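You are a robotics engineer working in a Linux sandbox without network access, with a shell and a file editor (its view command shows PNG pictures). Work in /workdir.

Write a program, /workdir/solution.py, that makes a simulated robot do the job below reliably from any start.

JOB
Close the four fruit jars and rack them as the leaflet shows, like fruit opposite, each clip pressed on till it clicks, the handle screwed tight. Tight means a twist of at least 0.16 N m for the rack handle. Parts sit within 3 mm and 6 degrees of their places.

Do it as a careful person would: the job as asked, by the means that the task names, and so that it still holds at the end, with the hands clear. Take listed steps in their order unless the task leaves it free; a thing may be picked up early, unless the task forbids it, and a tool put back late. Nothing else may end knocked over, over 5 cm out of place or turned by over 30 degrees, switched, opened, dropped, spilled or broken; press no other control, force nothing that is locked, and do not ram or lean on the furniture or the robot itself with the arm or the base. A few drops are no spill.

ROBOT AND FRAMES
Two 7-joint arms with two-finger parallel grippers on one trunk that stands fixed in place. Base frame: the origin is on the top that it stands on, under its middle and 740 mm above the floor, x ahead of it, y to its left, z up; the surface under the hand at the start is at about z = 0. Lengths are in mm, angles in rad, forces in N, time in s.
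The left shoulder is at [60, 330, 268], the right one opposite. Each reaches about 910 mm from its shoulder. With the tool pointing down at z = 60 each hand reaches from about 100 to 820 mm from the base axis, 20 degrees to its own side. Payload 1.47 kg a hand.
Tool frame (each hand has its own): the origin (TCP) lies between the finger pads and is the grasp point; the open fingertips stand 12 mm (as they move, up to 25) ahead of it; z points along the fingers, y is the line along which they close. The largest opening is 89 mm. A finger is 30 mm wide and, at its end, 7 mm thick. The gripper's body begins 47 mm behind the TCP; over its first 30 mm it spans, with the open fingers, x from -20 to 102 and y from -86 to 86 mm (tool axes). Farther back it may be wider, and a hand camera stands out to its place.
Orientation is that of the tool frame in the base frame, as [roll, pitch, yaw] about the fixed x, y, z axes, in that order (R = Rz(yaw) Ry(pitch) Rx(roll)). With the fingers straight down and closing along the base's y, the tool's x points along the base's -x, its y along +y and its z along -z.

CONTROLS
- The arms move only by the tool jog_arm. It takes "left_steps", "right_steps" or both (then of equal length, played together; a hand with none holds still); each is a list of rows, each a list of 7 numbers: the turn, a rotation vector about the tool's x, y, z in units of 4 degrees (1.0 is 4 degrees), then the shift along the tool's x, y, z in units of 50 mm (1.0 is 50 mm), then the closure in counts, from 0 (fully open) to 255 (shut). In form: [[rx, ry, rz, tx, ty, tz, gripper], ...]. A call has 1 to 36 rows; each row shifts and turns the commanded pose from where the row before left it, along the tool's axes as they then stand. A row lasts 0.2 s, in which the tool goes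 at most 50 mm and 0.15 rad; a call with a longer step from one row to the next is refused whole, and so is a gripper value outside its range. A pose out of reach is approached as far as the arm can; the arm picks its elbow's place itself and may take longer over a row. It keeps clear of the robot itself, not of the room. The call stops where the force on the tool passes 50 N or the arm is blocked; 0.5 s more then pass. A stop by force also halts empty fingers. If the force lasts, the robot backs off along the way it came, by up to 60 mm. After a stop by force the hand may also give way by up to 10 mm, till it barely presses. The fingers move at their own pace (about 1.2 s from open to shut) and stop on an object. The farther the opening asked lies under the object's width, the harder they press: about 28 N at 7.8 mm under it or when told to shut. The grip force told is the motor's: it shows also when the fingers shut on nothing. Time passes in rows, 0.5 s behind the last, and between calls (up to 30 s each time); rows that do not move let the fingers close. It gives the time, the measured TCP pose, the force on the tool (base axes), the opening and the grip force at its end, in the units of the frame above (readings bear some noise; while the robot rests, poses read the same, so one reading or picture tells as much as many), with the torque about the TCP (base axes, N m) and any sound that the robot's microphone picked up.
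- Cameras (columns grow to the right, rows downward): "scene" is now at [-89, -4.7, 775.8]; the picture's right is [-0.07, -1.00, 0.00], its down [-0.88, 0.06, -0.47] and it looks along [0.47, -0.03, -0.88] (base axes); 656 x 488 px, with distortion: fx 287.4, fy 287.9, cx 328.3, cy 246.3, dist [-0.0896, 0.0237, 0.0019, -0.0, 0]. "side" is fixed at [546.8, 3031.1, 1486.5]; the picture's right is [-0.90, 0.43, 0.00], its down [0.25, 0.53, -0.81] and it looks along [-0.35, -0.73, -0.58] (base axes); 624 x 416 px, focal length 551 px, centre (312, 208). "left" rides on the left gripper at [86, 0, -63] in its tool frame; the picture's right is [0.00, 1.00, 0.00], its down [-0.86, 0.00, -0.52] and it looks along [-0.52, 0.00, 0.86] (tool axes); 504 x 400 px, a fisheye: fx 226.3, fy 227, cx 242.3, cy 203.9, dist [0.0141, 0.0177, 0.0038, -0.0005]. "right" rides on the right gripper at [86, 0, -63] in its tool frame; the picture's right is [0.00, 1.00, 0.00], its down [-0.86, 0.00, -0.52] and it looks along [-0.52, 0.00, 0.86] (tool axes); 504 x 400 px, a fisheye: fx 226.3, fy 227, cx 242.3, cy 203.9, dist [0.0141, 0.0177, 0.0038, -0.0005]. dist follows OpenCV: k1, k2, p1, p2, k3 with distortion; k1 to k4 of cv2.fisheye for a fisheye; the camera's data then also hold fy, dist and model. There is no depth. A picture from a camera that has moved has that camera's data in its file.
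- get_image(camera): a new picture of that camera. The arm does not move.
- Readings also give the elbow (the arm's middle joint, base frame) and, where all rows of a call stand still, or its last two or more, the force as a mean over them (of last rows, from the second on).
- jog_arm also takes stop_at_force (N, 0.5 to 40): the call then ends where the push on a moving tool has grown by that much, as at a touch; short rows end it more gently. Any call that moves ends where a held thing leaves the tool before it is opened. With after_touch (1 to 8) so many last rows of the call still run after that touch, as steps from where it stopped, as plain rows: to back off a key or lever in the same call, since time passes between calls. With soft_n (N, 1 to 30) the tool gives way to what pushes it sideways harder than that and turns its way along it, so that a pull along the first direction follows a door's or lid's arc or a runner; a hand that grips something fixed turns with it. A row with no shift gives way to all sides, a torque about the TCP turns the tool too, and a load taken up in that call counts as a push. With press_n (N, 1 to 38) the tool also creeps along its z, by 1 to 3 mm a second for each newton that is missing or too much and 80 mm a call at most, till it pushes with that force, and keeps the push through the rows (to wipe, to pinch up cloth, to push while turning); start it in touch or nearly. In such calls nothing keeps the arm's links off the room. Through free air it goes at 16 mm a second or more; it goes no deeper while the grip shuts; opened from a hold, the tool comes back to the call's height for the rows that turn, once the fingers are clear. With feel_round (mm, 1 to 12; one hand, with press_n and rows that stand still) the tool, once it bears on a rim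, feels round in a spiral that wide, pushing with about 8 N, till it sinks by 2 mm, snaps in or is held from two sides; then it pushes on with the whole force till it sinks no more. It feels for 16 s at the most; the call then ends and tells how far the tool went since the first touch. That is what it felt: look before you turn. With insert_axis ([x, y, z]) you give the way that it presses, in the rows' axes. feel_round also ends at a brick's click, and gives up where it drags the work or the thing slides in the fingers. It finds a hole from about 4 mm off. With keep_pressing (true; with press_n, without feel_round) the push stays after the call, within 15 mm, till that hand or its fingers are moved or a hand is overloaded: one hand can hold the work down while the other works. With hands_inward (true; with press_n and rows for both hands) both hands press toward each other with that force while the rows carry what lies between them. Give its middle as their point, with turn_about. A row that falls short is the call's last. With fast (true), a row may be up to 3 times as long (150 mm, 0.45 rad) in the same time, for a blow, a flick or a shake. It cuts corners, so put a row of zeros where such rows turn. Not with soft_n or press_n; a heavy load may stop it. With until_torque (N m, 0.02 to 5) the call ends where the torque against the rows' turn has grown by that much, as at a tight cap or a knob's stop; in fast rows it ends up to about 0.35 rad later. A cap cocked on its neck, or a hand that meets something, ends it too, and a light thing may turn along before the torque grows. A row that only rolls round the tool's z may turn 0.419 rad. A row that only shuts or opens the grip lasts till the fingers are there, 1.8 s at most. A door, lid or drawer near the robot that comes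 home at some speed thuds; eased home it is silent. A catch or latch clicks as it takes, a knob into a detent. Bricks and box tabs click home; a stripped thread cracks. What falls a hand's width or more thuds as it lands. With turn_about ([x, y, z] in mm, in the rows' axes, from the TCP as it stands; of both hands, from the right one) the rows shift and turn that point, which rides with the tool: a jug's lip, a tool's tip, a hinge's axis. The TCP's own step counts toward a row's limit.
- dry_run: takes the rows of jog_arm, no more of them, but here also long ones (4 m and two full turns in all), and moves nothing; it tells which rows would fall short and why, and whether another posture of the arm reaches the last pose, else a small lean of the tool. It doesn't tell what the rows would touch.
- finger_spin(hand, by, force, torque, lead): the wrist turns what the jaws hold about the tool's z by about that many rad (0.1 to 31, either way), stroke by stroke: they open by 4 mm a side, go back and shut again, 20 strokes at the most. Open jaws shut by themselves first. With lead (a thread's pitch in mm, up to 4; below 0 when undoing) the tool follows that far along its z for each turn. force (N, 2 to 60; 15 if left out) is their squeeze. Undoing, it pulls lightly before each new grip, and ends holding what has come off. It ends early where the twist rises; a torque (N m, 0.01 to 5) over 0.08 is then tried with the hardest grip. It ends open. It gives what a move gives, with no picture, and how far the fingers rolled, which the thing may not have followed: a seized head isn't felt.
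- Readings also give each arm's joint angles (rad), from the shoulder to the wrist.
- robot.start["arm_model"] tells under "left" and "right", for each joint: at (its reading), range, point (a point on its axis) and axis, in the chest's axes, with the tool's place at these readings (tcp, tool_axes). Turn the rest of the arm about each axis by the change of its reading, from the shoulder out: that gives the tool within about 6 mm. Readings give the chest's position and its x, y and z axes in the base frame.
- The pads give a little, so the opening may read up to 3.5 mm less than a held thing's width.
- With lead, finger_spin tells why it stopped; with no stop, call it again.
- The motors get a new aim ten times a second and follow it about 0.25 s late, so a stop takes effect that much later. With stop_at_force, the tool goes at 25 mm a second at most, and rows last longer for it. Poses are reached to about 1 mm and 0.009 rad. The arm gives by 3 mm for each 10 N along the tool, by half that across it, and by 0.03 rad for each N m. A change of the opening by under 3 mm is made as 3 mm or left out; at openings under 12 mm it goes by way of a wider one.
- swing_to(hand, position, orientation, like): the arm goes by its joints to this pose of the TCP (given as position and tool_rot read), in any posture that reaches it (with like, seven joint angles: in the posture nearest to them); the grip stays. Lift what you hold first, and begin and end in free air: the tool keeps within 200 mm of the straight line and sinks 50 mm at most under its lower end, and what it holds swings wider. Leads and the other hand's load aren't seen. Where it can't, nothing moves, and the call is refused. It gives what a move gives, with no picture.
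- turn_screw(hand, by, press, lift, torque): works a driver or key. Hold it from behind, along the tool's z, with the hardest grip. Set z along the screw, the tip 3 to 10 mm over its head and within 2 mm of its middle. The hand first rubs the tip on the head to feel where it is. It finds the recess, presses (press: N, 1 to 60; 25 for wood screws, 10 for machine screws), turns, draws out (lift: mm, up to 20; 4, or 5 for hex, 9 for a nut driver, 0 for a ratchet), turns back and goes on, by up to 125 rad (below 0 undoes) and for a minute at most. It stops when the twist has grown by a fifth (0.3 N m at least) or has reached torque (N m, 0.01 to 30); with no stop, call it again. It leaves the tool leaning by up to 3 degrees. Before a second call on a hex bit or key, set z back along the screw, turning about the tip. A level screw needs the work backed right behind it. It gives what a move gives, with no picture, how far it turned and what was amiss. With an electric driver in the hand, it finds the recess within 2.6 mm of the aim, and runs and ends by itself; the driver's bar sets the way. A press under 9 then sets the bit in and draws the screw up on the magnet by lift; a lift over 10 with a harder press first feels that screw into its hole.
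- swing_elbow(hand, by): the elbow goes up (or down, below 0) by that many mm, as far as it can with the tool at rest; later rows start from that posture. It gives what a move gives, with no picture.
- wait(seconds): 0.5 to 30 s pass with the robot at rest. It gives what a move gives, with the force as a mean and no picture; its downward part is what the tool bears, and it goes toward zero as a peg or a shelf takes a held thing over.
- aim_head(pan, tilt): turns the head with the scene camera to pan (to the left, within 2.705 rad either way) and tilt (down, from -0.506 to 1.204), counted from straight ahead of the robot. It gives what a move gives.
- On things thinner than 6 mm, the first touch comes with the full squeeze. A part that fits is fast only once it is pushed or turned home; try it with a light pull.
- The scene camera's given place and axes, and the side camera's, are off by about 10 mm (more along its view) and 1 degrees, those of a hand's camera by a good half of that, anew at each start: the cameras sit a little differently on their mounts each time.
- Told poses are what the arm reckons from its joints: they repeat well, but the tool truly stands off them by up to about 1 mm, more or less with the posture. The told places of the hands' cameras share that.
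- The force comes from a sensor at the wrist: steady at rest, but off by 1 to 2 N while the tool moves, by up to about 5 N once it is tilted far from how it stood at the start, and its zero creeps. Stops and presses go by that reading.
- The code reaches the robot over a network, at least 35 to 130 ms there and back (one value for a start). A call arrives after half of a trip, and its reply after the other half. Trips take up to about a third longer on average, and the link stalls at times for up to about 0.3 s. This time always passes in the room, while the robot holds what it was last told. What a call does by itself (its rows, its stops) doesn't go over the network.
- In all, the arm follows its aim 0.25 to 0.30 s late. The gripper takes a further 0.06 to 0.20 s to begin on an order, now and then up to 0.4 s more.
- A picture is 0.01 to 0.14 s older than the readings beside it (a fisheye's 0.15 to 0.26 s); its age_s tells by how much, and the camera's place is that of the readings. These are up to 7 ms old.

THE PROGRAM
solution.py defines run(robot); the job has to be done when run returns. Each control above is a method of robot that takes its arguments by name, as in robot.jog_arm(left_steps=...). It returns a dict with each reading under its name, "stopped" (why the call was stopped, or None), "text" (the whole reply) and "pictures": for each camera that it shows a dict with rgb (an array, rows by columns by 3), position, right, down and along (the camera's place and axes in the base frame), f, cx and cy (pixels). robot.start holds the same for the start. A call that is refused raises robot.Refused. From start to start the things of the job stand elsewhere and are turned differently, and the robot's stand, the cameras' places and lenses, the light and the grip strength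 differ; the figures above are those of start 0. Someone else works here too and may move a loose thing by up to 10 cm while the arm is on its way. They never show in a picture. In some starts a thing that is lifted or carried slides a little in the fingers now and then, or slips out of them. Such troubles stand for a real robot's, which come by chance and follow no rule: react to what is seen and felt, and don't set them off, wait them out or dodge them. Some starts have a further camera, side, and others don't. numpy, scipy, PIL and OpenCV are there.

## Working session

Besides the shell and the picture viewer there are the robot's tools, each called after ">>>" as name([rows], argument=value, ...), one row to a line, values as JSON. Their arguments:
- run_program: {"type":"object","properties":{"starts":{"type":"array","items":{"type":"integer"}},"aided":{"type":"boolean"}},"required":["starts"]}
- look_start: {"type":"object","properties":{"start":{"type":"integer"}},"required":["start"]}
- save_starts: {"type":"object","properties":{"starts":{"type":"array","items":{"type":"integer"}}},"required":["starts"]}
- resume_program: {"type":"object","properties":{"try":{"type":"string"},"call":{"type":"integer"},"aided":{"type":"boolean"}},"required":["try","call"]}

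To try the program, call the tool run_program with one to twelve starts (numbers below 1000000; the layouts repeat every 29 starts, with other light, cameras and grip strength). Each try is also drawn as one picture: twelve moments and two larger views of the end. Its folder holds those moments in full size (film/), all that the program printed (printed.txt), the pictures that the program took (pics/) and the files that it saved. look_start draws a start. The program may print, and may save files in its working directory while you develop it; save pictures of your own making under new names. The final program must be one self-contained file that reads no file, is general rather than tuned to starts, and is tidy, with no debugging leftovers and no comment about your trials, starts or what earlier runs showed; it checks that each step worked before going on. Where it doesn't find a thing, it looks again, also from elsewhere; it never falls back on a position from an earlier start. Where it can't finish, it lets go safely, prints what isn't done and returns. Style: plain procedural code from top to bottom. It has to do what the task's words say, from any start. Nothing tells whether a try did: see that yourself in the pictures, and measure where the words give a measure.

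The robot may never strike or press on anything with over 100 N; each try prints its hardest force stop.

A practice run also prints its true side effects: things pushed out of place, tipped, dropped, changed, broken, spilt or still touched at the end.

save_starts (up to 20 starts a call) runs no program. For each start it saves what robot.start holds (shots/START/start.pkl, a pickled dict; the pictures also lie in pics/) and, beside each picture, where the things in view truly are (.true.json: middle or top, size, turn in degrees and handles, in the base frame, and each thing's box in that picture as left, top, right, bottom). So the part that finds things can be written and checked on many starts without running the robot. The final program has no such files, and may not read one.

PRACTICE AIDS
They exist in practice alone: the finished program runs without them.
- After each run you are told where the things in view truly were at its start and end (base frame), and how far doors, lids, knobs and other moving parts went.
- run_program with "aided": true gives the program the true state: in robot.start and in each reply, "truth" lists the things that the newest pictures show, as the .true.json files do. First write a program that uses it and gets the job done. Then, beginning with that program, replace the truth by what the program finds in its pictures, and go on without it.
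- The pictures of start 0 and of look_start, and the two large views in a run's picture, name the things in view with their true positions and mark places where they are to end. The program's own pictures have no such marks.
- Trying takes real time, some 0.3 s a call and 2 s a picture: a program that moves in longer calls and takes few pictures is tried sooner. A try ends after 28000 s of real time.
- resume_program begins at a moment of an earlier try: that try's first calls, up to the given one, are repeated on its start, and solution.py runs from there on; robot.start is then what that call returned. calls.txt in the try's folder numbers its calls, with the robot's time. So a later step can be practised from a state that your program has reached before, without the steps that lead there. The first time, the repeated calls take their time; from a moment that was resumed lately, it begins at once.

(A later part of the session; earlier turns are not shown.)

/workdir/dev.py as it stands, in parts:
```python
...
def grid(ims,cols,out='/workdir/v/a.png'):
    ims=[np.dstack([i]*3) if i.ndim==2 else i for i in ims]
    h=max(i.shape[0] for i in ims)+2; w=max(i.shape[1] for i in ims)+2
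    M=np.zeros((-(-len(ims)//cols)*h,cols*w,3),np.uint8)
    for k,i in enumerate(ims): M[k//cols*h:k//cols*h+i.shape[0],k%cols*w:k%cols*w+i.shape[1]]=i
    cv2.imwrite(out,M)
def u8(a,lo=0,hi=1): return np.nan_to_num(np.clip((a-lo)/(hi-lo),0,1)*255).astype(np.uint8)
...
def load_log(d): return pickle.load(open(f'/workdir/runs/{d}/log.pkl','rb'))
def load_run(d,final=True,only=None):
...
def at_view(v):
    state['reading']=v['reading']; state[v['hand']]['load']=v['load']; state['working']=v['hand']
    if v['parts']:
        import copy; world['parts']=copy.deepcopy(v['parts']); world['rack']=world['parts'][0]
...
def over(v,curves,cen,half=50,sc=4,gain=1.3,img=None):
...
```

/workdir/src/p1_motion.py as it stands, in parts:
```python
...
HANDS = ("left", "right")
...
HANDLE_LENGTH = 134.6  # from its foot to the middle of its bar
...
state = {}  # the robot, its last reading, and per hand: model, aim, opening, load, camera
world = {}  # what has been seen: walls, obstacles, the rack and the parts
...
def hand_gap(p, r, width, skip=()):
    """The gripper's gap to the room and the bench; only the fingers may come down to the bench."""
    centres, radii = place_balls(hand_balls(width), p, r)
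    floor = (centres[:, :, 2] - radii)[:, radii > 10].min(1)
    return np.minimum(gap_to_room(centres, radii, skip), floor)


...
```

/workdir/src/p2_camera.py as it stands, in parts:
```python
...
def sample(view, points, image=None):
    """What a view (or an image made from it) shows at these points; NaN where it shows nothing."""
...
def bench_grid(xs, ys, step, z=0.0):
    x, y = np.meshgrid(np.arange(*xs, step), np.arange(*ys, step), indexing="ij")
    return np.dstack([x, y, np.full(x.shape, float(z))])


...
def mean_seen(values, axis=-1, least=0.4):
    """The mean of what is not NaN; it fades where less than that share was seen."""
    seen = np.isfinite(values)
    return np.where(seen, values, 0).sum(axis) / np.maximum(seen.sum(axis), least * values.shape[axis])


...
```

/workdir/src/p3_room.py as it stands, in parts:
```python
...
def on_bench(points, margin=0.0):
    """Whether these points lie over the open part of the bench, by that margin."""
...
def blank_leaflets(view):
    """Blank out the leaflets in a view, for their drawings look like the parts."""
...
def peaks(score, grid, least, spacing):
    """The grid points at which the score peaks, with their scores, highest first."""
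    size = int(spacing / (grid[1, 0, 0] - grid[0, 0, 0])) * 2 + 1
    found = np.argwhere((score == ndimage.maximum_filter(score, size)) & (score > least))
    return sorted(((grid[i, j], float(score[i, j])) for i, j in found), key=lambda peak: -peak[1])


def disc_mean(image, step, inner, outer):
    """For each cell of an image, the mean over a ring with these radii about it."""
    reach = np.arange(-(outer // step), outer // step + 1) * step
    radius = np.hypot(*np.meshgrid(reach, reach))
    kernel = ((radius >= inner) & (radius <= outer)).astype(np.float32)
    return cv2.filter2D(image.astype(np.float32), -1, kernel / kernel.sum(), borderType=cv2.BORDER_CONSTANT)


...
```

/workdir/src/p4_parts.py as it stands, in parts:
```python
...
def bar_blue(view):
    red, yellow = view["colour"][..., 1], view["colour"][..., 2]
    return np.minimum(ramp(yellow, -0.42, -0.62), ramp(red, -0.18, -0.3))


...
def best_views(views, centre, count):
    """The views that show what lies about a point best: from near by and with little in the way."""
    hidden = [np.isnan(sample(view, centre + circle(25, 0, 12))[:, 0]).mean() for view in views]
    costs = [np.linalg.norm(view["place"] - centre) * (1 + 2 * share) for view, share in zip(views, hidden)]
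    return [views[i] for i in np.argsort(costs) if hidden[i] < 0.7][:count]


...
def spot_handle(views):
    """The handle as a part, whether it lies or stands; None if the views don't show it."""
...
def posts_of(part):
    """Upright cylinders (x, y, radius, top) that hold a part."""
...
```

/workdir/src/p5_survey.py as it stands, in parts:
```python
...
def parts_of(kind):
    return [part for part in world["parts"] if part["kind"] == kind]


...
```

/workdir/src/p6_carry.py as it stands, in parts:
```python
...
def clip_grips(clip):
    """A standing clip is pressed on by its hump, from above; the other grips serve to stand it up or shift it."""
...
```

```bash
cd /workdir && cat src/p7_job.py; cat log.py; cat dev.py; cat ev.py
```

```text
# ---------------------------------------------------------------- the steps of the job

def loose_part(kind):
    """The loose part of a kind to try next, looked for if none is known."""
    for thorough in (False, True):
        if not parts_of(kind):
            search_for(kind, thorough)
    if not parts_of(kind):
        raise Trouble(f"no {kind} is to be seen")
    part = min(parts_of(kind), key=lambda part: (part.get("tries", 0), not part.get("standing"), part["at"][1]))
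    part["tries"] = part.get("tries", 0) + 1
    return part


def without_load(view):
    """A copy of a view in which the thing in the fingers is blanked out."""
    p, r = view["pose"]
    centres, radii = place_balls(state[view["hand"]]["load"]["balls"], p[None], r[None])
    colour = view["colour"].copy()
    colour[covered(view, centres[0], radii + 2)] = np.nan
    return {**view, "colour": colour}


def bring_to_rack(hand, places, extra_cost=lambda q: 0):
    """Bring the load over one of the places that places() gives, and see where that is now."""
    for _ in range(3):
        before = world["rack"]["at"]
        number = carry_to(hand, places(), "the rack", extra_cost)
        view = take_view(hand)
        if not see_rack([without_load(view)], 10):
            views = [without_load(view) for view in look_round(hand, before, 380)]
            find_rack(views)
            see_rack(views, 20)
        if apart(before, world["rack"]["at"]) < 12:
            return view, *places()[number][:2]
    raise Trouble("the rack doesn't stay put")


def hops(spacing):
    return [*circle(spacing, 0, 6), *circle(1.85 * spacing, 0, 12)]


def add_round(socket, kind):
    """Put a jar into a socket, or a ring or a lid onto the jar in it."""
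    height = 77 if kind == "ring" else SEATS[kind]

    def places():
        return all_round(at_height(sockets()[socket], height), np.eye(3))

    hand = fetch(loose_part(kind), places())
    view, at, rot = bring_to_rack(hand, places)
    if kind in JARS:
        lower(hand, at, rot, 16, 4, hops(1.6))
    else:
        lower(hand, at, rot, 12, 4)
    let_go(hand, 17 if kind == "ring" else 72)
    take_view(hand)
    world["rack"]["stacks"][socket].append(kind)


def press_home(hand):
    """Press down, giving way sideways, until the clip clicks."""
    rest = np.array(reading(hand, "force"))
    for _ in range(40):
        push = np.array(reading(hand, "force")) - rest
        reply = shift(hand, at_height(0.15 * push, -1.5 if push[2] < 38 else -0.7))
        if reply.get("heard"):
            glide(hand, pose(hand)[0])
            return
        if reply["stopped"] or push[2] > 46:
            break
    glide(hand, pose(hand)[0])
    raise Trouble("the clip doesn't click")


def add_clip(socket, kind):
    """Press a clip onto the lid in a socket, lying the way the leaflet shows."""
    def places():
        return all_round(at_height(sockets()[socket], SEATS[kind] + 1.4), turn(UP, world["rack"]["yaw"] + 90), step=180)

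    hand = fetch(loose_part(kind), places())
    view, at, rot = bring_to_rack(hand, places)
    lower(hand, at, rot, 32, 4)
    press_home(hand)
    let_go(hand, 30)
    take_view(hand)
    world["rack"]["stacks"][socket].append(kind)


def spin(hand, pivot, degrees, step=8.0, **options):
    """Turn the tool clockwise about the upright through pivot; tells whether the turn was stopped."""
    p, r = state[hand]["aim"]
    n = int(np.ceil(abs(degrees) / step))
    rows = [[*(-UP @ r * degrees / n / 4).tolist(), 0, 0, 0, counts(state[hand]["opening"])]] * n
    reply = command("jog_arm", **{f"{hand}_steps": rows}, turn_about=((pivot - p) @ r).tolist(), **options)
    swung = turn(UP, -degrees)
    state[hand]["aim"] = (at_height(pivot + swung @ (p - pivot), pose(hand)[0][2]), swung @ r)
    if reply["stopped"]:
        state[hand]["aim"] = pose(hand)
    return bool(reply["stopped"])


def screw_down(hand, pivot):
    """Turn the handle on the stud, half a turn at a grip, until it is tight."""
    top, slack = pose(hand)[0][2], reading(hand, "moment")[2]
    stroke = min(280, np.degrees(2.7 - state[hand]["arm"]["side"] * 0 - joints(hand)[6]))
    for _ in range(14):
        if spin(hand, pivot, stroke, 8.0 if stroke > 180 else 5.0, press_n=4, until_torque=0.09):
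            for _ in range(14):
                spin(hand, pivot, 3, press_n=6)
                if reading(hand, "moment")[2] - slack >= 0.24:
                    return top - pose(hand)[0][2]
        grip(hand, 86)
        slack = reading(hand, "moment")[2]
        p, r = pose(hand)
        glide(hand, at_height(pivot, p[2]), turn(UP, bearing(-r[:, 0])) @ DOWN)
        spin(hand, pivot, -180)
        settle(hand, at_height(pivot, p[2]), state[hand]["aim"][1])
        grip(hand, 0)
        check_grip(hand)
        stroke = min(180, np.degrees(2.8 - joints(hand)[6]))
    raise Trouble("the handle doesn't come tight")


def add_handle():
    """Set the handle on the stud in the rack's middle and screw it tight."""
    def places():
        return all_round(at_height(world["rack"]["at"], 21.8), np.eye(3), step=20)

    hand = fetch(loose_part("handle"), places())
    load, (p, r) = state[hand]["load"], pose(hand)
    foot = fit_round([take_view(hand)], "foot", p + r @ load["at"], 6)
    if foot["score"] > 0.4:
        at, bar = (foot["at"] - p) @ r, load["at"] + HANDLE_LENGTH * load["rot"][:, 2]
        lean = Rotation.align_vectors([unit(bar * (1, 0, 1) - at)], [load["rot"][:, 2]])[0].as_matrix()
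        state[hand]["load"] = load = seated(load, at, lean @ load["rot"])
    view, at, rot = bring_to_rack(hand, places, lambda q: 2 * abs(q[6] + 2.5))
    lower(hand, at, rot, 11, 3.5, hops(1.3))
    p, r = pose(hand)
    sunk = screw_down(hand, at_height(state[hand]["aim"][0] + r @ load["at"], 0))
    let_go(hand, 60)
    world["parts"].append({**part_at("handle", at_height(at, 17), rot)})
    world["tight"] = True
    print("sunk", sunk)


# ---------------------------------------------------------------- the job

def recover():
    """Get the working hand free and empty, with what it held set down on the bench."""
    hand = state["working"]
    load = state[hand]["load"]
    state[hand]["aim"] = pose(hand)
    if load and abs(reading(hand, "grip_width") - load["size"]) > 3.5:
        grip(hand, load["opening"])
        state[hand]["load"] = load = None
    if state["retreat"] is not None:
        glide(hand, state["retreat"], step=12.0)
        state["retreat"] = None
    if load:
        p, r = pose(hand)
        part = part_at(load["kind"], p + r @ load["at"], r @ load["rot"])
        set_down(hand, free_spots(part, part["standing"]))


def persist(step, *arguments):
    """Do a step, starting it over when something goes wrong."""
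    for attempts_left in range(5, -1, -1):
        try:
            if attempts_left < 5:
                recover()
            return step(*arguments)
        except Trouble as trouble:
            print(f"Starting a step over: {trouble}.")
    raise Trouble("too many attempts")


def begin(robot):
    """Take over the robot's state, and get a first idea of the room from the pictures at the start."""
    state.update(robot=robot, reading=robot.start, working=None, retreat=None)
    for hand in HANDS:
        state[hand] = {"arm": load_arm(robot.start, hand), "aim": pose(hand), "rest": joints(hand),
                       "opening": OPEN, "load": None, "mount": np.zeros(6)}
    map_room([make_view(hand, robot.start["pictures"][hand]) for hand in HANDS])
    rack = {"kind": "rack", "at": np.array([300.0, -150, 0]), "yaw": 0.0, "stacks": [[], [], [], []]}
    world.update(rack=rack, parts=[rack], tight=False, heights=np.full(bench_grid(*CLUTTER_AREA, CELL).shape[:2], 150.0))
    clear_clutter([])


def do_job():
    stacks = world["rack"]["stacks"]
    for layer, kinds in enumerate((JARS * 2, ("ring",) * 4, ("lid",) * 4, ("clip",) * 4)):
        for socket, kind in enumerate(kinds):
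            if len(stacks[socket]) == layer:
                persist(add_clip if kind == "clip" else add_round, socket, kind)
    persist(add_handle)
    park(state["working"])


def run(robot):
    begin(robot)
    try:
        persist(survey)
        do_job()
    except Trouble as trouble:
        print("Not done:", trouble)


# ================= dev only
import pickle as _pk, time as _tm, inspect as _in, os as _os, copy as _cp
_LOG=[]; _CALLS=[]; _CK=[]
def _tag(): return '/'.join([f.function for f in _in.stack()[2:14] if f.function not in('w','run','<module>','persist','do_job','_run_code','run_path','_run_module_code','_run_module_as_main')][::-1])
_mk=make_view
def make_view(hand,picture):
    v=_mk(hand,picture); v['n']=len(_LOG)
    _LOG.append(dict(hand=hand,picture=picture,reading={k:x for k,x in state['reading'].items() if k not in('pictures','text','truth')},mount=state[hand]['mount'].copy(),
        tag=_tag(),truth=state.get('truth'),load=_cp.deepcopy(state[hand]['load']),parts=_cp.deepcopy(world.get('parts')),call=len(_CALLS)))
    return v
_cmd=command
def command(name,**a):
    r=_cmd(name,**a)
    if 'truth' in r: state['truth']=r['truth']
    h=state['working']
    _CALLS.append(dict(name=name,tag=_tag(),hand=h,reading={k:x for k,x in r.items() if k not in('pictures','text','truth')},truth=r.get('truth'),load=_cp.deepcopy(state[h]['load']) if h else None))
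    if r.get('heard') or (r.get('stopped') and 'changed by as much' not in r['stopped']): print('   !',r.get('time'),_CALLS[-1]['tag'],r.get('heard'),(r.get('stopped') or '')[:110],file=_OUT)
    return r
def _r(x):
    if isinstance(x,dict): return {k:_r(v) for k,v in x.items() if k in('kind','at','yaw','standing','score','cost','gap','opening','size')}
    if isinstance(x,np.ndarray): return np.round(x,1).tolist()
    if isinstance(x,(float,np.floating)): return round(float(x),2)
    if isinstance(x,(list,tuple)): return [_r(v) for v in x[:3]]
    return x
def _wrap(name,text):
    f=globals()[name]
    def w(*a,**k):
        t=_tm.process_time()
        try: out=f(*a,**k)
        except Trouble as e: print(f"{state['reading']['time']:.0f}",name,'TROUBLE',e,file=_OUT); raise
        print(f"{state['reading']['time']:.0f} v{len(_LOG)}",name,text(a,out),f'[{_tm.process_time()-t:.1f}s]',file=_OUT,flush=True); return out
    globals()[name]=w
_OUT=open('trace.txt','w')
_wrap('see_again',lambda a,o:(_r(a[1]),'->',_r(o)))
_wrap('plan_pick',lambda a,o:(a[0]['kind'],a[2],o and (o[0],_r(o[1][0]),'tilt',round(np.degrees(np.arccos(-o[1][0]['r'][2,2]))))))
_wrap('see_rack',lambda a,o:(o,_r(world['rack'])))
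_wrap('lower',lambda a,o:(_r(a[1]),'got',_r(pose(a[0])[0]+pose(a[0])[1]@state[a[0]]['load']['at'])))
_wrap('pick',lambda a,o:(_r(state[a[0]]['load']),reading(a[0],'grip_width')))
_wrap('calibrate',lambda a,o:(a[0],len(o),np.round(state[a[0]]['mount'],3).tolist(),_r(world['rack'])))
_wrap('take_stock',lambda a,o:[_r(p) for p in world['parts']])
_wrap('note_clips',lambda a,o:[_r(p) for p in parts_of('clip')])
_wrap('press_home',lambda a,o:(max(c['reading'][a[0]+'_force'][2] for c in _CALLS[-3:]),_r(pose(a[0])[0])))
_wrap('screw_down',lambda a,o:(_r(o),reading(a[0],'moment')))
_ps=persist
def persist(step,*a):
    _CK.append(_pk.dumps(dict(time=state['reading']['time'],step=(step.__name__,a),state={k:({j:y for j,y in x.items() if j!='rays'} if k in HANDS else x) for k,x in state.items() if k not in('robot','reading','truth')},world={k:x for k,x in world.items() if k!='clutter'})))
    print(f"== ck{len(_CK)-1} {state['reading']['time']}",step.__name__,a,file=_OUT,flush=True)
    return _ps(step,*a)
_run=run
def run(robot):
    t=_tm.time()
    try:
        if robot.start['time']>1:
            d,k=open('/workdir/resume.txt').read().split(); c=_pk.loads(_pk.load(open(f'/workdir/runs/{d}/log.pkl','rb'))['ck'][int(k)])
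            state.update(c['state'],robot=robot,reading=robot.start); world.update(c['world']); clear_clutter([]); finish() if 'finish' in globals() else do_job()
        else: _run(robot)
    finally:
        print('real',round(_tm.time()-t),'cpu',round(_tm.process_time()),file=_OUT,flush=True)
        _pk.dump(dict(start={k:x for k,x in robot.start.items() if k!='pictures'},log=_LOG,calls=_CALLS,ck=_CK,mounts={h:state[h]['mount'] for h in HANDS},arms={h:state[h]['arm'] for h in HANDS},wood={h:state[h].get('wood') for h in HANDS},world=world),open('log.pkl','wb'))
# offline harness: exec(open('dev.py').read())
import glob,pickle,json,time,os,sys
for _f in sorted(glob.glob('/workdir/src/p*.py')): exec(compile(open(_f).read(),_f,'exec'))
def begin_off(st):
    state.clear(); world.clear(); state.update(robot=None,reading=st)
    for h in HANDS:
        state[h]=dict(arm=load_arm(st,h),load=None,opening=88.8,mount=np.zeros(6),rest=joints(h)); state[h]['aim']=pose(h)
def truth(s):
    T={}
    for f in glob.glob(f'/workdir/shots/{s%29}/pics/*.true.json'):
        for t in json.load(open(f))['things']: T[(t['name'],tuple(t['centre']))]=t
    return list(T.values())
def start_of(s): return pickle.load(open(f'/workdir/shots/{s}/start.pkl','rb'))
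def grid(ims,cols,out='/workdir/v/a.png'):
    ims=[np.dstack([i]*3) if i.ndim==2 else i for i in ims]
    h=max(i.shape[0] for i in ims)+2; w=max(i.shape[1] for i in ims)+2
    M=np.zeros((-(-len(ims)//cols)*h,cols*w,3),np.uint8)
    for k,i in enumerate(ims): M[k//cols*h:k//cols*h+i.shape[0],k%cols*w:k%cols*w+i.shape[1]]=i
    cv2.imwrite(out,M)
def u8(a,lo=0,hi=1): return np.nan_to_num(np.clip((a-lo)/(hi-lo),0,1)*255).astype(np.uint8)
def label(im,t):
    im=np.ascontiguousarray(im); cv2.putText(im,str(t),(3,13),0,0.45,(0,0,0),3); cv2.putText(im,str(t),(3,13),0,0.45,(0,255,255),1); return im
def top(a): return np.ascontiguousarray(a[::-1,::-1])
def load_log(d): return pickle.load(open(f'/workdir/runs/{d}/log.pkl','rb'))
def load_run(d,final=True,only=None):
    L=load_log(d); st=L['start']
    if 'arm_model' not in st: st={**st,'arm_model':start_of(0)['arm_model']}
    begin_off(st); V=[]
    for h in HANDS:
        if 'arms' in L: state[h]['arm']=L['arms'][h]
        if L.get('wood',{}).get(h) is not None: state[h]['wood']=L['wood'][h]
    for n,e in enumerate(L['log']):
        if only and not only(n,e): continue
        state['reading']=e['reading']
        for h in HANDS: state[h]['mount']=L['mounts'][h] if final else e['mount']
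        v=make_view(e['hand'],e['picture']); v.update(n=n,**{k:e.get(k) for k in('tag','reading','truth','load','parts','call')}); V.append(v)
    world.update(L['world']); return V
def at_view(v):
    state['reading']=v['reading']; state[v['hand']]['load']=v['load']; state['working']=v['hand']
    if v['parts']:
        import copy; world['parts']=copy.deepcopy(v['parts']); world['rack']=world['parts'][0]
NAMES={'cherry':'cherry jar','plum':'yellow plum jar','lid':'glass lid','ring':'rubber ring','clip':'spring clip','rack':'preserving rack'}
def nearest(T,kind,p): 
    return min((t for t in T if t['name']==NAMES[kind]),key=lambda t:np.linalg.norm(np.array(t['centre'])-p))
def tool_of(rd,h): return np.array(rd[h+'_position']),Rotation.from_euler('xyz',rd[h+'_tool_rot']).as_matrix()
def rgbf(v):
    im=v['rgb'][:,:,::-1].astype(np.float32); im[np.isnan(v['colour'][...,0])]=np.nan; return im
def over(v,curves,cen,half=50,sc=4,gain=1.3,img=None):
    u=np.round(project(v,np.array(cen,float))).astype(int); x0,y0=u-half
    M=np.float32([[sc,0,-x0*sc+sc/2-.5],[0,sc,-y0*sc+sc/2-.5]])
    src=v['rgb'][:,:,::-1].copy() if img is None else np.dstack([img]*3)
    im=cv2.warpAffine(src,M,(int(2*half*sc),int(2*half*sc)),flags=cv2.INTER_CUBIC)
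    im=np.clip(im*float(gain),0,255).astype(np.uint8)
    cols=[(0,255,255),(255,255,0),(255,0,255),(0,255,0),(0,0,255),(255,100,0)]
    for k,C in enumerate(curves):
        for q in project(v,np.array(C,float)).reshape(-1,2)@M[:,:2].T+M[:,2]: cv2.circle(im,tuple(np.round(q*4).astype(int)),4,cols[k%6],-1,cv2.LINE_AA,2)
    return im
# events from truth: in-hand drift, and moves of things not held
exec(open('/workdir/dev.py').read())
for d in sys.argv[1:]:
    L=load_log(d); print('#',d); prev=None; held=None; out=[]
    for n,c in enumerate(L['calls']):
        T=c['truth']; rd=c['reading']; h=c['hand']
        if not T or not h or h+'_position' not in rd: continue
        p,r=tool_of(rd,h); ld=c['load']; me=None; tag='/'.join(x for x in c['tag'].split('/') if x not in('glide','shift','hover_at','fetch'))[-36:]
        if ld:
            S=[t for t in T if t['name']==NAMES.get(ld['kind'],'rack handle') and np.linalg.norm(np.array(t['centre'])-p)<130]
            if S:
                me=t=min(S,key=lambda t:np.linalg.norm(np.array(t['centre'])-p-r@ld['balls'][:,:3].mean(0))); q=(np.array(t['centre'])-p)@r
                if held is None: held=(q,t['tilt'])
                elif np.linalg.norm(q-held[0])>3 or (ld['kind'] not in('clip','handle') and abs(t['tilt']-held[1])>6):
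                    out.append(f"  {rd['time']:.0f}s {tag} {ld['kind']} slid {np.round(r@(q-held[0]),0)} tilt {t['tilt']} w {rd[h+'_grip_width']} z {p[2]:.0f}"); held=(q,t['tilt'])
        else: held=None
        if prev and c['name']!='get_image' and len(prev)==len(T) and all(a['name']==b['name'] for a,b in zip(prev,T)):
            D=[(a,b) for a,b in zip(prev,T) if b is not me and np.linalg.norm(np.array(a['centre'])-b['centre'])>(12 if 'let_go' in c['tag'] else 5) and not any(b['centre']==x['centre'] for x in prev)]
            for a,b in D[:2]:
                if np.linalg.norm(np.array(a['centre'])-b['centre'])<160 or b['centre'][2]<a['centre'][2]-20: out.append(f"  {rd['time']:.0f}s {tag} MOVED {a['name']} {np.int_(a['centre'])}->{np.int_(b['centre'])} yaw {b['yaw']-a['yaw']} tilt {b['tilt']} tcp {np.int_(p)}")
        prev=T
    print('\n'.join(out[:14]))
```

```bash
cd /workdir && ls runs | tail -5; for s in 0 5 14; do echo "## $s"; grep -E '^==|TROUBLE|real' runs/029_start$s/trace.txt | cut -c1-110 | tail -32; done
```

```text
027_start0
028_start0
029_start0
029_start14
029_start5
## 0
== ck0 0.0 survey ()
== ck1 79.2 add_round (0, 'cherry')
== ck2 112.1 add_round (1, 'plum')
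== ck3 142.6 add_round (2, 'cherry')
243 lower TROUBLE the cherry won't go down into its place
== ck4 297.2 add_round (3, 'plum')
312 pick TROUBLE the plum isn't in the fingers
== ck5 386.2 add_round (0, 'ring')
== ck6 415.6 add_round (1, 'ring')
== ck7 445.1 add_round (2, 'ring')
== ck8 475.6 add_round (3, 'ring')
== ck9 505.5 add_round (0, 'lid')
== ck10 534.8 add_round (1, 'lid')
== ck11 563.5 add_round (2, 'lid')
== ck12 597.0 add_round (3, 'lid')
== ck13 632.7 add_clip (0, 'clip')
== ck14 772.6 add_clip (1, 'clip')
== ck15 882.9 add_clip (2, 'clip')
== ck16 969.8 add_clip (3, 'clip')
real 984 cpu 40
## 5
== ck0 0.0 survey ()
== ck1 78.9 add_round (0, 'cherry')
== ck2 116.7 add_round (1, 'plum')
145 pick TROUBLE the plum isn't in the fingers
== ck3 180.0 add_round (2, 'cherry')
== ck4 213.3 add_round (3, 'plum')
== ck5 307.2 add_round (0, 'ring')
== ck6 339.5 add_round (1, 'ring')
== ck7 367.3 add_round (2, 'ring')
== ck8 396.4 add_round (3, 'ring')
== ck9 425.2 add_round (0, 'lid')
== ck10 449.7 add_round (1, 'lid')
== ck11 475.4 add_round (2, 'lid')
== ck12 504.0 add_round (3, 'lid')
== ck13 535.5 add_clip (0, 'clip')
== ck14 660.4 add_clip (1, 'clip')
== ck15 765.2 add_clip (2, 'clip')
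895 lower TROUBLE the clip won't go down into its place
935 lower TROUBLE the clip won't go down into its place
977 lower TROUBLE the clip won't go down into its place
1017 lower TROUBLE the clip won't go down into its place
real 1039 cpu 50
## 14
== ck0 0.0 survey ()
== ck1 83.1 add_round (0, 'cherry')
== ck2 121.4 add_round (1, 'plum')
133 pick TROUBLE the plum isn't in the fingers
== ck3 178.8 add_round (2, 'cherry')
== ck4 255.1 add_round (3, 'plum')
416 lower TROUBLE the plum won't go down into its place
430 lower TROUBLE the plum won't go down into its place
441 lower TROUBLE the plum won't go down into its place
451 lower TROUBLE the plum won't go down into its place
462 lower TROUBLE the plum won't go down into its place
473 lower TROUBLE the plum won't go down into its place
real 458 cpu 21
```

```bash
cd /workdir && ls runs/029_start0 && cat runs/029_start0/printed.txt | tail -20; cat summ.py; cat t9.py | head -60
```

```text
calls.txt
film
film.png
log.pkl
pics
printed.txt
solution.py
trace.txt
Starting a step over: the cherry won't go down into its place.
Starting a step over: the plum isn't in the fingers.
Starting a step over: no hand can take the clip.
Starting a step over: no hand can take the clip.
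Starting a step over: no hand can take the clip.
Starting a step over: no hand can take the clip.
Starting a step over: no hand can take the clip.
Starting a step over: no hand can take the clip.
Starting a step over: no hand can take the clip.
Not done: too many attempts
import json,glob,pickle
for s in range(29):
    T={}
    for f in glob.glob(f'shots/{s}/pics/*.true.json'):
        for t in json.load(open(f))['things']:
            T[(t['name'],tuple(t['centre']))]=t
    st=pickle.load(open(f'shots/{s}/start.pkl','rb'))
    print('==',s,len(T),st['left_position'],st['right_position'],st['chest position'])
    by={}
    for (n,c),t in sorted(T.items()):
        by.setdefault(n,[]).append((int(c[0]),int(c[1]),int(t['yaw']))+((t['tilt'],) if t['tilt'] not in(0,90) else ()))
    for n,v in by.items(): print('   ',n,v, [t['size'] for t in T.values() if t['name']==n][0])
exec(open('dev.py').read())
for d in('024_start5','024_start12','024_start14','024_start4'):
    V=load_run(d); W=[v for v in V if 'overview' in v['tag']]; map_room(W); t=time.time()
    rack={"kind": "rack", "at": np.array([300.0, -150, 0]), "yaw": 0.0, "stacks": [[], [], [], []]}; world.update(rack=rack,parts=[rack]); find_rack(W)
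    f,_=fit_holes([v for v in V if 'calib' in v['tag']][-1],(*rack['at'][:2],0),(25,25,45)); rack.update(at=at_height(f,0),yaw=f[2])
    take_stock(W); print(d,round(time.time()-t,1),[(p['kind'],round(p.get('score',0),2)) for p in world['parts']])
    note_clips([blank_leaflets(v) for v in V if v['tag'].endswith('run/look_at')],(0,710),(-world['bench']['edge']-30,0))
    state['working']='right'
    for h,s in(('left',1),('right',-1)):
        state[h]['rest']=joints(h)
    state['right']['rest']=[v for v in V if v['hand']=='left'][-1]['reading']['right_joint angles']
    for p in list(world['parts']):
        if p['kind'] in('rack','board'): continue
        t=time.time(); k=p['kind']
        goal=all_round(at_height(sockets()[0],SEATS.get(k,22)),np.eye(3)) if p.get('standing',True) else free_spots(p,True)
        plan=plan_pick(p,goal,True); how='direct'
        if not plan: plan=plan_pick(p,free_spots(p,False),False); how='relay'
        o=plan and plan[1][0]
        print('  ',k,np.round(p['at']),how,plan and (plan[0],round(o['cost'],1),round(o['gap'],1),o['size'],o['opening'],round(np.degrees(np.arccos(-o['r'][2,2])))),round(time.time()-t,1))
```

View /workdir/runs/029_start0/film.png

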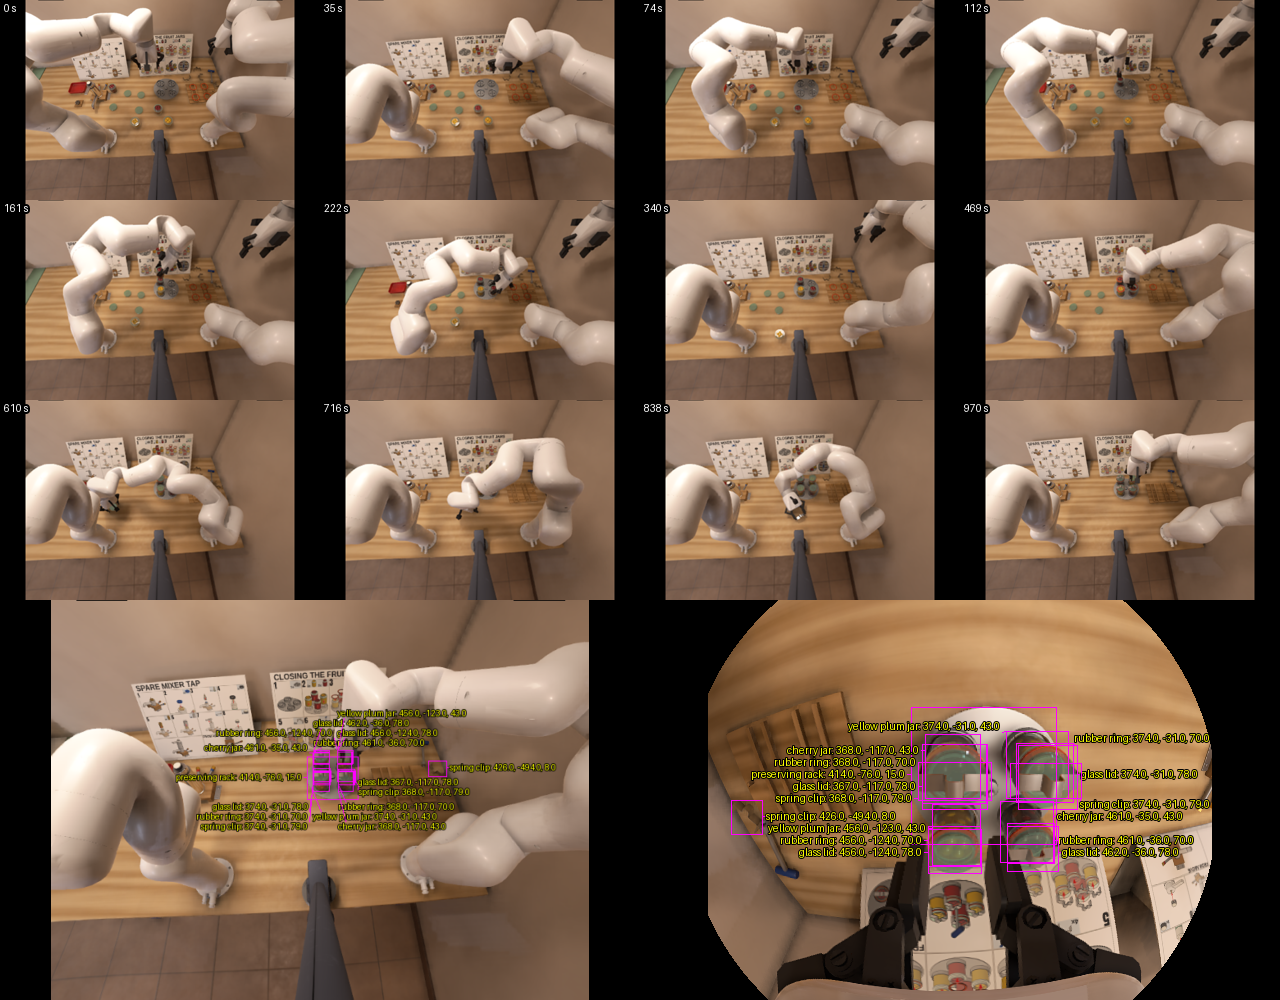

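```bash
cd /workdir && cat > t13.py <<'E'
exec(open('dev.py').read())
L=load_log('029_start0')
V=load_run('029_start0',only=lambda n,e:n==len(L['log'])-1 or 'survey_clips' in e['tag'])
at_view(V[-1]); world['parts']=L['world']['parts']; world['rack']=world['parts'][0]
ck=pickle.loads(L['ck'][-1])
for h in HANDS: state[h]['rest']=ck['state'][h]['rest']; state[h]['load']=None
print(world['bench'])
for p in world['parts']: print({k:(np.round(v,1) if not isinstance(v,(str,list)) else v) for k,v in p.items()})
clip=parts_of('clip')[0]
G=clip_grips(clip)
for o in G:
    g=min(hand_gap((o['p']+s*o['back'])[None],o['r'][None],o['opening'],[clip])[0] for s in (0,.15,.5,1))
    if g>-8: print(o['size'],o['opening'],np.round(o['r'][:,2],2),np.round(o['r'][:,0],2),round(g,1))
v=best_views(V,clip['at'],2)
grid([over(x,[np.array(posts_of(p))[:,[0,1,3]] for p in world['parts'] if p['kind'] in('clip','handle')],clip['at'],half=110,sc=2.5) for x in v],2)
E
python3 t13.py
```

```text
{'side': array([ 6.123234e-17, -1.000000e+00,  0.000000e+00]), 'edge': np.float64(535.0), 'ahead': array([1., 0., 0.]), 'foot': np.float64(549.0), 'leaflets': [(np.float64(-778.0), np.float64(-472.0)), (np.float64(-293.0), np.float64(128.0)), (np.float64(222.0), np.float64(648.0))]}
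{'kind': 'rack', 'at': array([414. , -77.3,   0. ]), 'yaw': np.float64(-4.2), 'stacks': [['cherry', 'ring', 'lid', 'clip'], ['plum', 'ring', 'lid', 'clip'], ['cherry', 'ring', 'lid', 'clip'], ['plum', 'ring', 'lid']]}
{'kind': 'board', 'at': array([ 363. , -326.4,    0. ]), 'yaw': np.float64(1.3)}Traceback (most recent call last):
  File "/workdir/t13.py", line 8, in <module>
    for p in world['parts']: print({k:(np.round(v,1) if not isinstance(v,(str,list)) else v) for k,v in p.items()})
                                       ~~~~~~~~^^^^^
    return _wrapfunc(a, 'round', decimals=decimals, out=out)
    return _wrapit(obj, method, *args, **kwds)
    result = getattr(arr, method)(*args, **kwds)
numpy._core._exceptions._UFuncOutputCastingError: Cannot cast ufunc 'multiply' output from dtype('float64') to dtype('bool') with casting rule 'same_kind'
```

View /workdir/v/a.png

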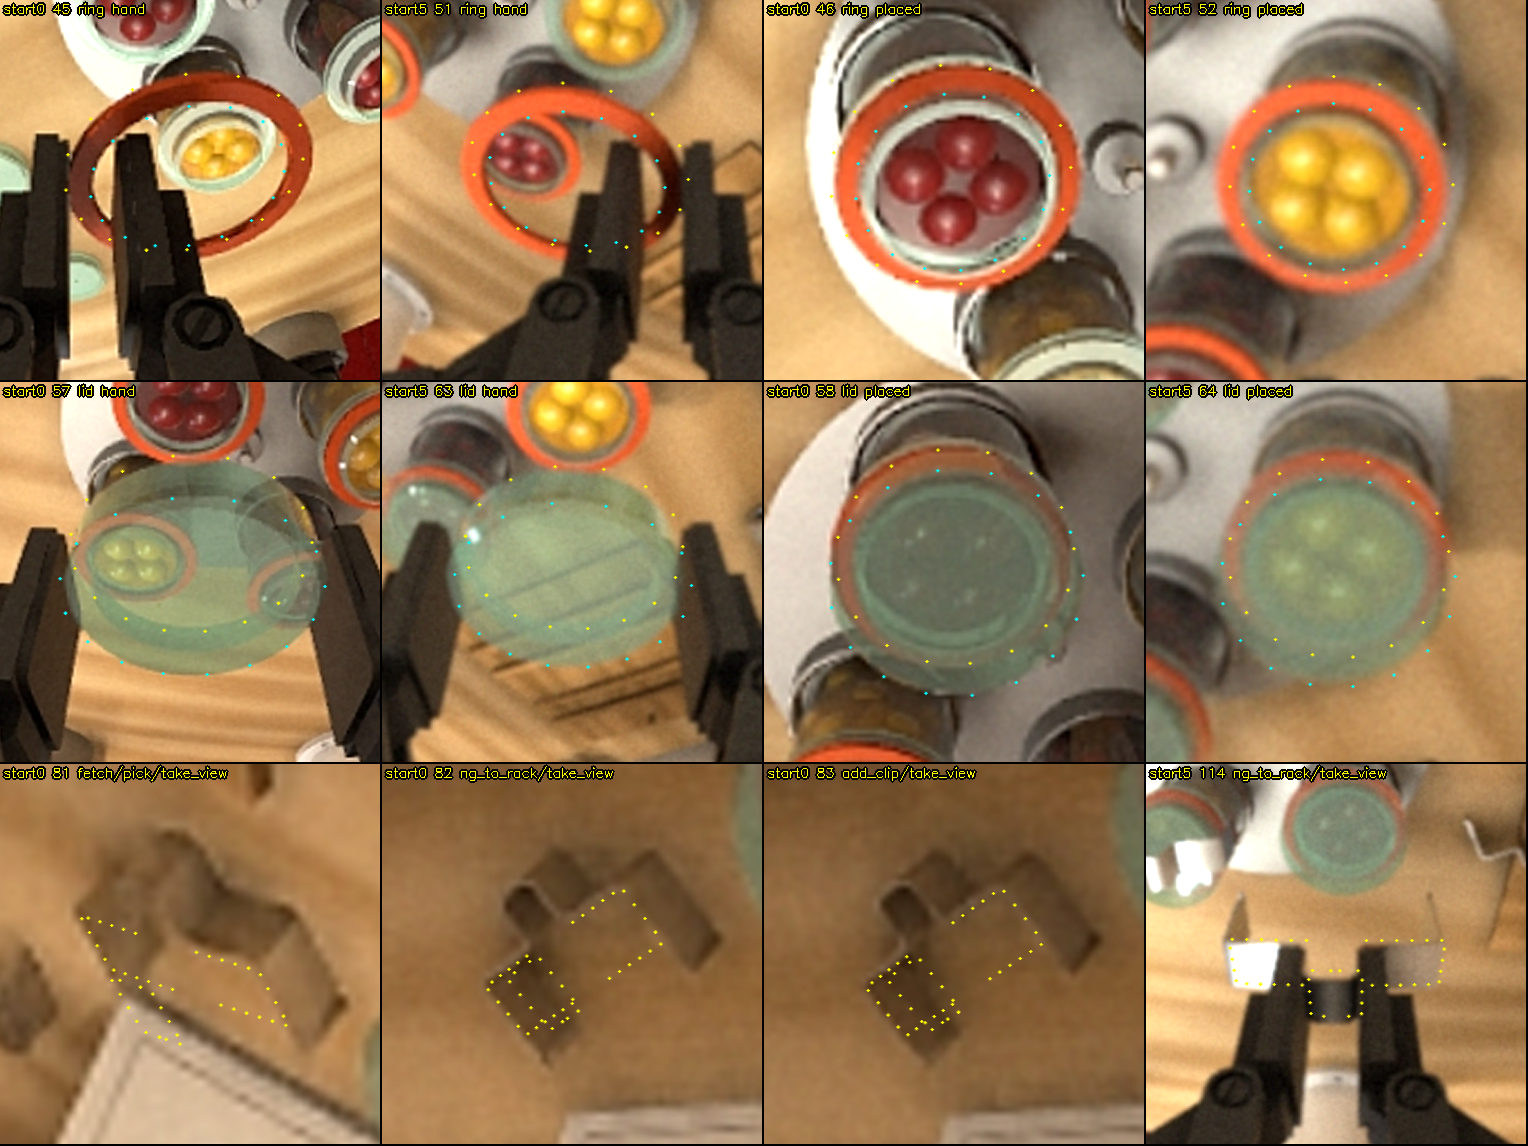

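```bash
cd /workdir && cat >> dev.py <<'E'
def brief(x):
    if isinstance(x,dict): return '{'+' '.join(f"{brief(v)}" if k in('kind','at') else f"{k}={brief(v)}" for k,v in x.items() if k not in('balls','rot','r','q','back'))+'}'
    if isinstance(x,(bool,np.bool_,str)) or x is None: return str(x)
    if isinstance(x,(float,np.floating)): return f'{x:.2f}' if abs(x)<2 else f'{x:.1f}'
    if isinstance(x,(list,tuple,np.ndarray)): return '['+' '.join(brief(v) for v in x)+']'
    return str(x)
E
sed -i 's/^for p in world\[.parts.\]: print.*/for p in world["parts"]: print(brief(p))/' t13.py && python3 t13.py
```

```text
{'side': array([ 6.123234e-17, -1.000000e+00,  0.000000e+00]), 'edge': np.float64(535.0), 'ahead': array([1., 0., 0.]), 'foot': np.float64(549.0), 'leaflets': [(np.float64(-778.0), np.float64(-472.0)), (np.float64(-293.0), np.float64(128.0)), (np.float64(222.0), np.float64(648.0))]}
{rack [414.0 -77.3 0.00] yaw=-4.2 stacks=[[cherry ring lid clip] [plum ring lid clip] [cherry ring lid clip] [plum ring lid]]}
{board [363.0 -326.4 0.00] yaw=1.30}
{clip [419.5 -489.0 0.00] yaw=37.5 standing=False score=0.49 tries=7}
64.4 78 [ 0.16 -0.21 -0.97] [-0.59  0.77 -0.26] -7.5
64.4 72 [ 0.16 -0.21 -0.97] [-0.59  0.77 -0.26] -7.5
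64.4 78 [ 0. -0. -1.] [-0.61  0.79 -0.  ] -4.2
64.4 72 [ 0. -0. -1.] [-0.61  0.79 -0.  ] -3.3
13.5 26 [ 0.  0. -1.] [0.79 0.61 0.  ] 0.6
13.5 26 [ 0.  0. -1.] [-0.79 -0.61 -0.  ] -5.2
```

View /workdir/v/a.png

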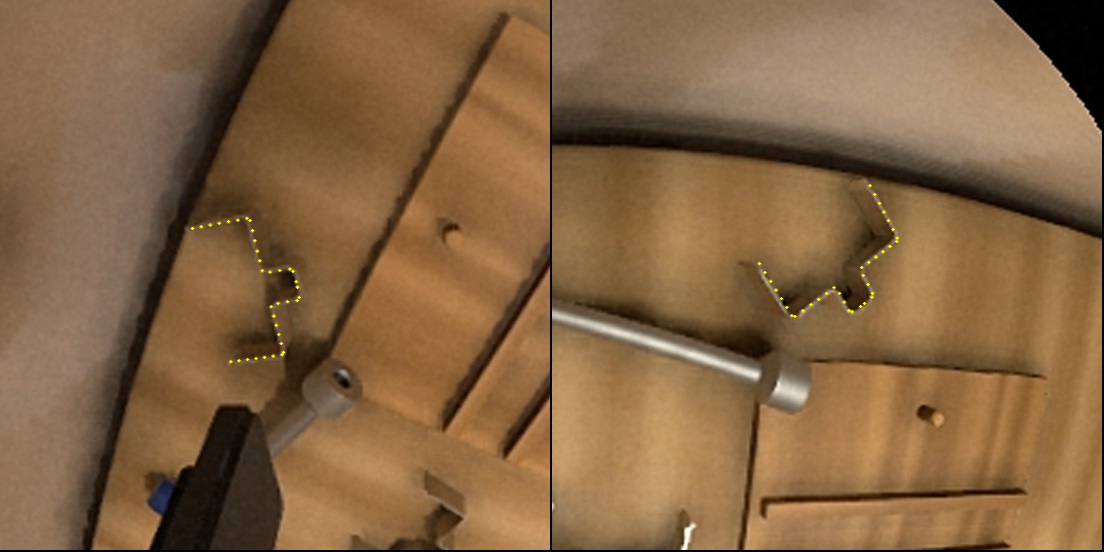

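```bash
cd /workdir && cat > t14.py <<'E'
exec(open('dev.py').read())
for d in sys.argv[1:]:
    V=load_run(d,only=lambda n,e:'overview' in e['tag']); L=load_log(d)
    for k in range(0,len(V),8):
        W=[blank_leaflets(v) for v in V[k:k+8]]
        found=[]
        for height in (10, 25, 60, 100, HANDLE_LENGTH):
            g = bench_grid((-60, 760), (-850, 700), 3, height)
            blue = mean_seen(np.array([sample(view, g, bar_blue(view)) for view in W]), 0, 2 / len(W))
            found += peaks(disc_mean(blue, 3, 0, 20) * on_bench(g, -25), g, 0.05, 40)[:1]
        print(d,k,brief(found),brief(spot_handle(W)))
        if k==0 and d==sys.argv[1]:
            grid([over(v,[],found[0][0],half=45,sc=4,gain=1.5) for v in W[4:]]+[over(v,[],found[0][0],half=45,sc=4,gain=1,img=u8(bar_blue(v))) for v in W[4:]],4)
E
python3 t14.py 029_start0 029_start5 029_start14
```

```text
029_start0 0 [[[564.0 -460.0 10.0] 0.18] [[567.0 -451.0 25.0] 0.20] [[552.0 -418.0 60.0] 0.10] [[561.0 -451.0 100.0] 0.07] [[39.0 635.0 134.6] 0.45]] None
029_start0 8 [[[564.0 -460.0 10.0] 0.19] [[567.0 -451.0 25.0] 0.20] [[552.0 -418.0 60.0] 0.09] [[564.0 -454.0 100.0] 0.06] [[39.0 638.0 134.6] 0.44]] None
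029_start5 0 [[[501.0 -583.0 10.0] 0.48] [[501.0 -574.0 25.0] 0.40] [[510.0 -586.0 60.0] 0.18] [[-6.0 680.0 100.0] 0.27] [[39.0 608.0 134.6] 0.23]] {handle [502.2 -581.5 11.8] yaw=173.4 standing=False score=0.46 stem=[0.14 0.99 -0.04]}
029_start5 8 [[[501.0 -580.0 10.0] 0.46] [[501.0 -574.0 25.0] 0.40] [[498.0 -535.0 60.0] 0.18] [[519.0 -586.0 100.0] 0.16] [[36.0 620.0 134.6] 0.20]] {handle [502.4 -580.8 14.5] yaw=172.8 standing=False score=0.50 stem=[0.13 0.99 0.03]}
029_start14 0 [[[426.0 -517.0 10.0] 0.43] [[426.0 -505.0 25.0] 0.38] [[426.0 -466.0 60.0] 0.14] [[459.0 -496.0 100.0] 0.08] [[471.0 -487.0 134.6] 0.14]] {handle [426.7 -518.1 10.0] yaw=74.8 standing=False score=0.72 stem=[-0.96 0.28 0.04]}
029_start14 8 [[[426.0 -517.0 10.0] 0.43] [[426.0 -508.0 25.0] 0.38] [[423.0 -475.0 60.0] 0.14] [[459.0 -496.0 100.0] 0.08] [[474.0 -487.0 134.6] 0.13]] {handle [426.3 -518.7 10.9] yaw=74.1 standing=False score=0.71 stem=[-0.96 0.29 0.03]}
```

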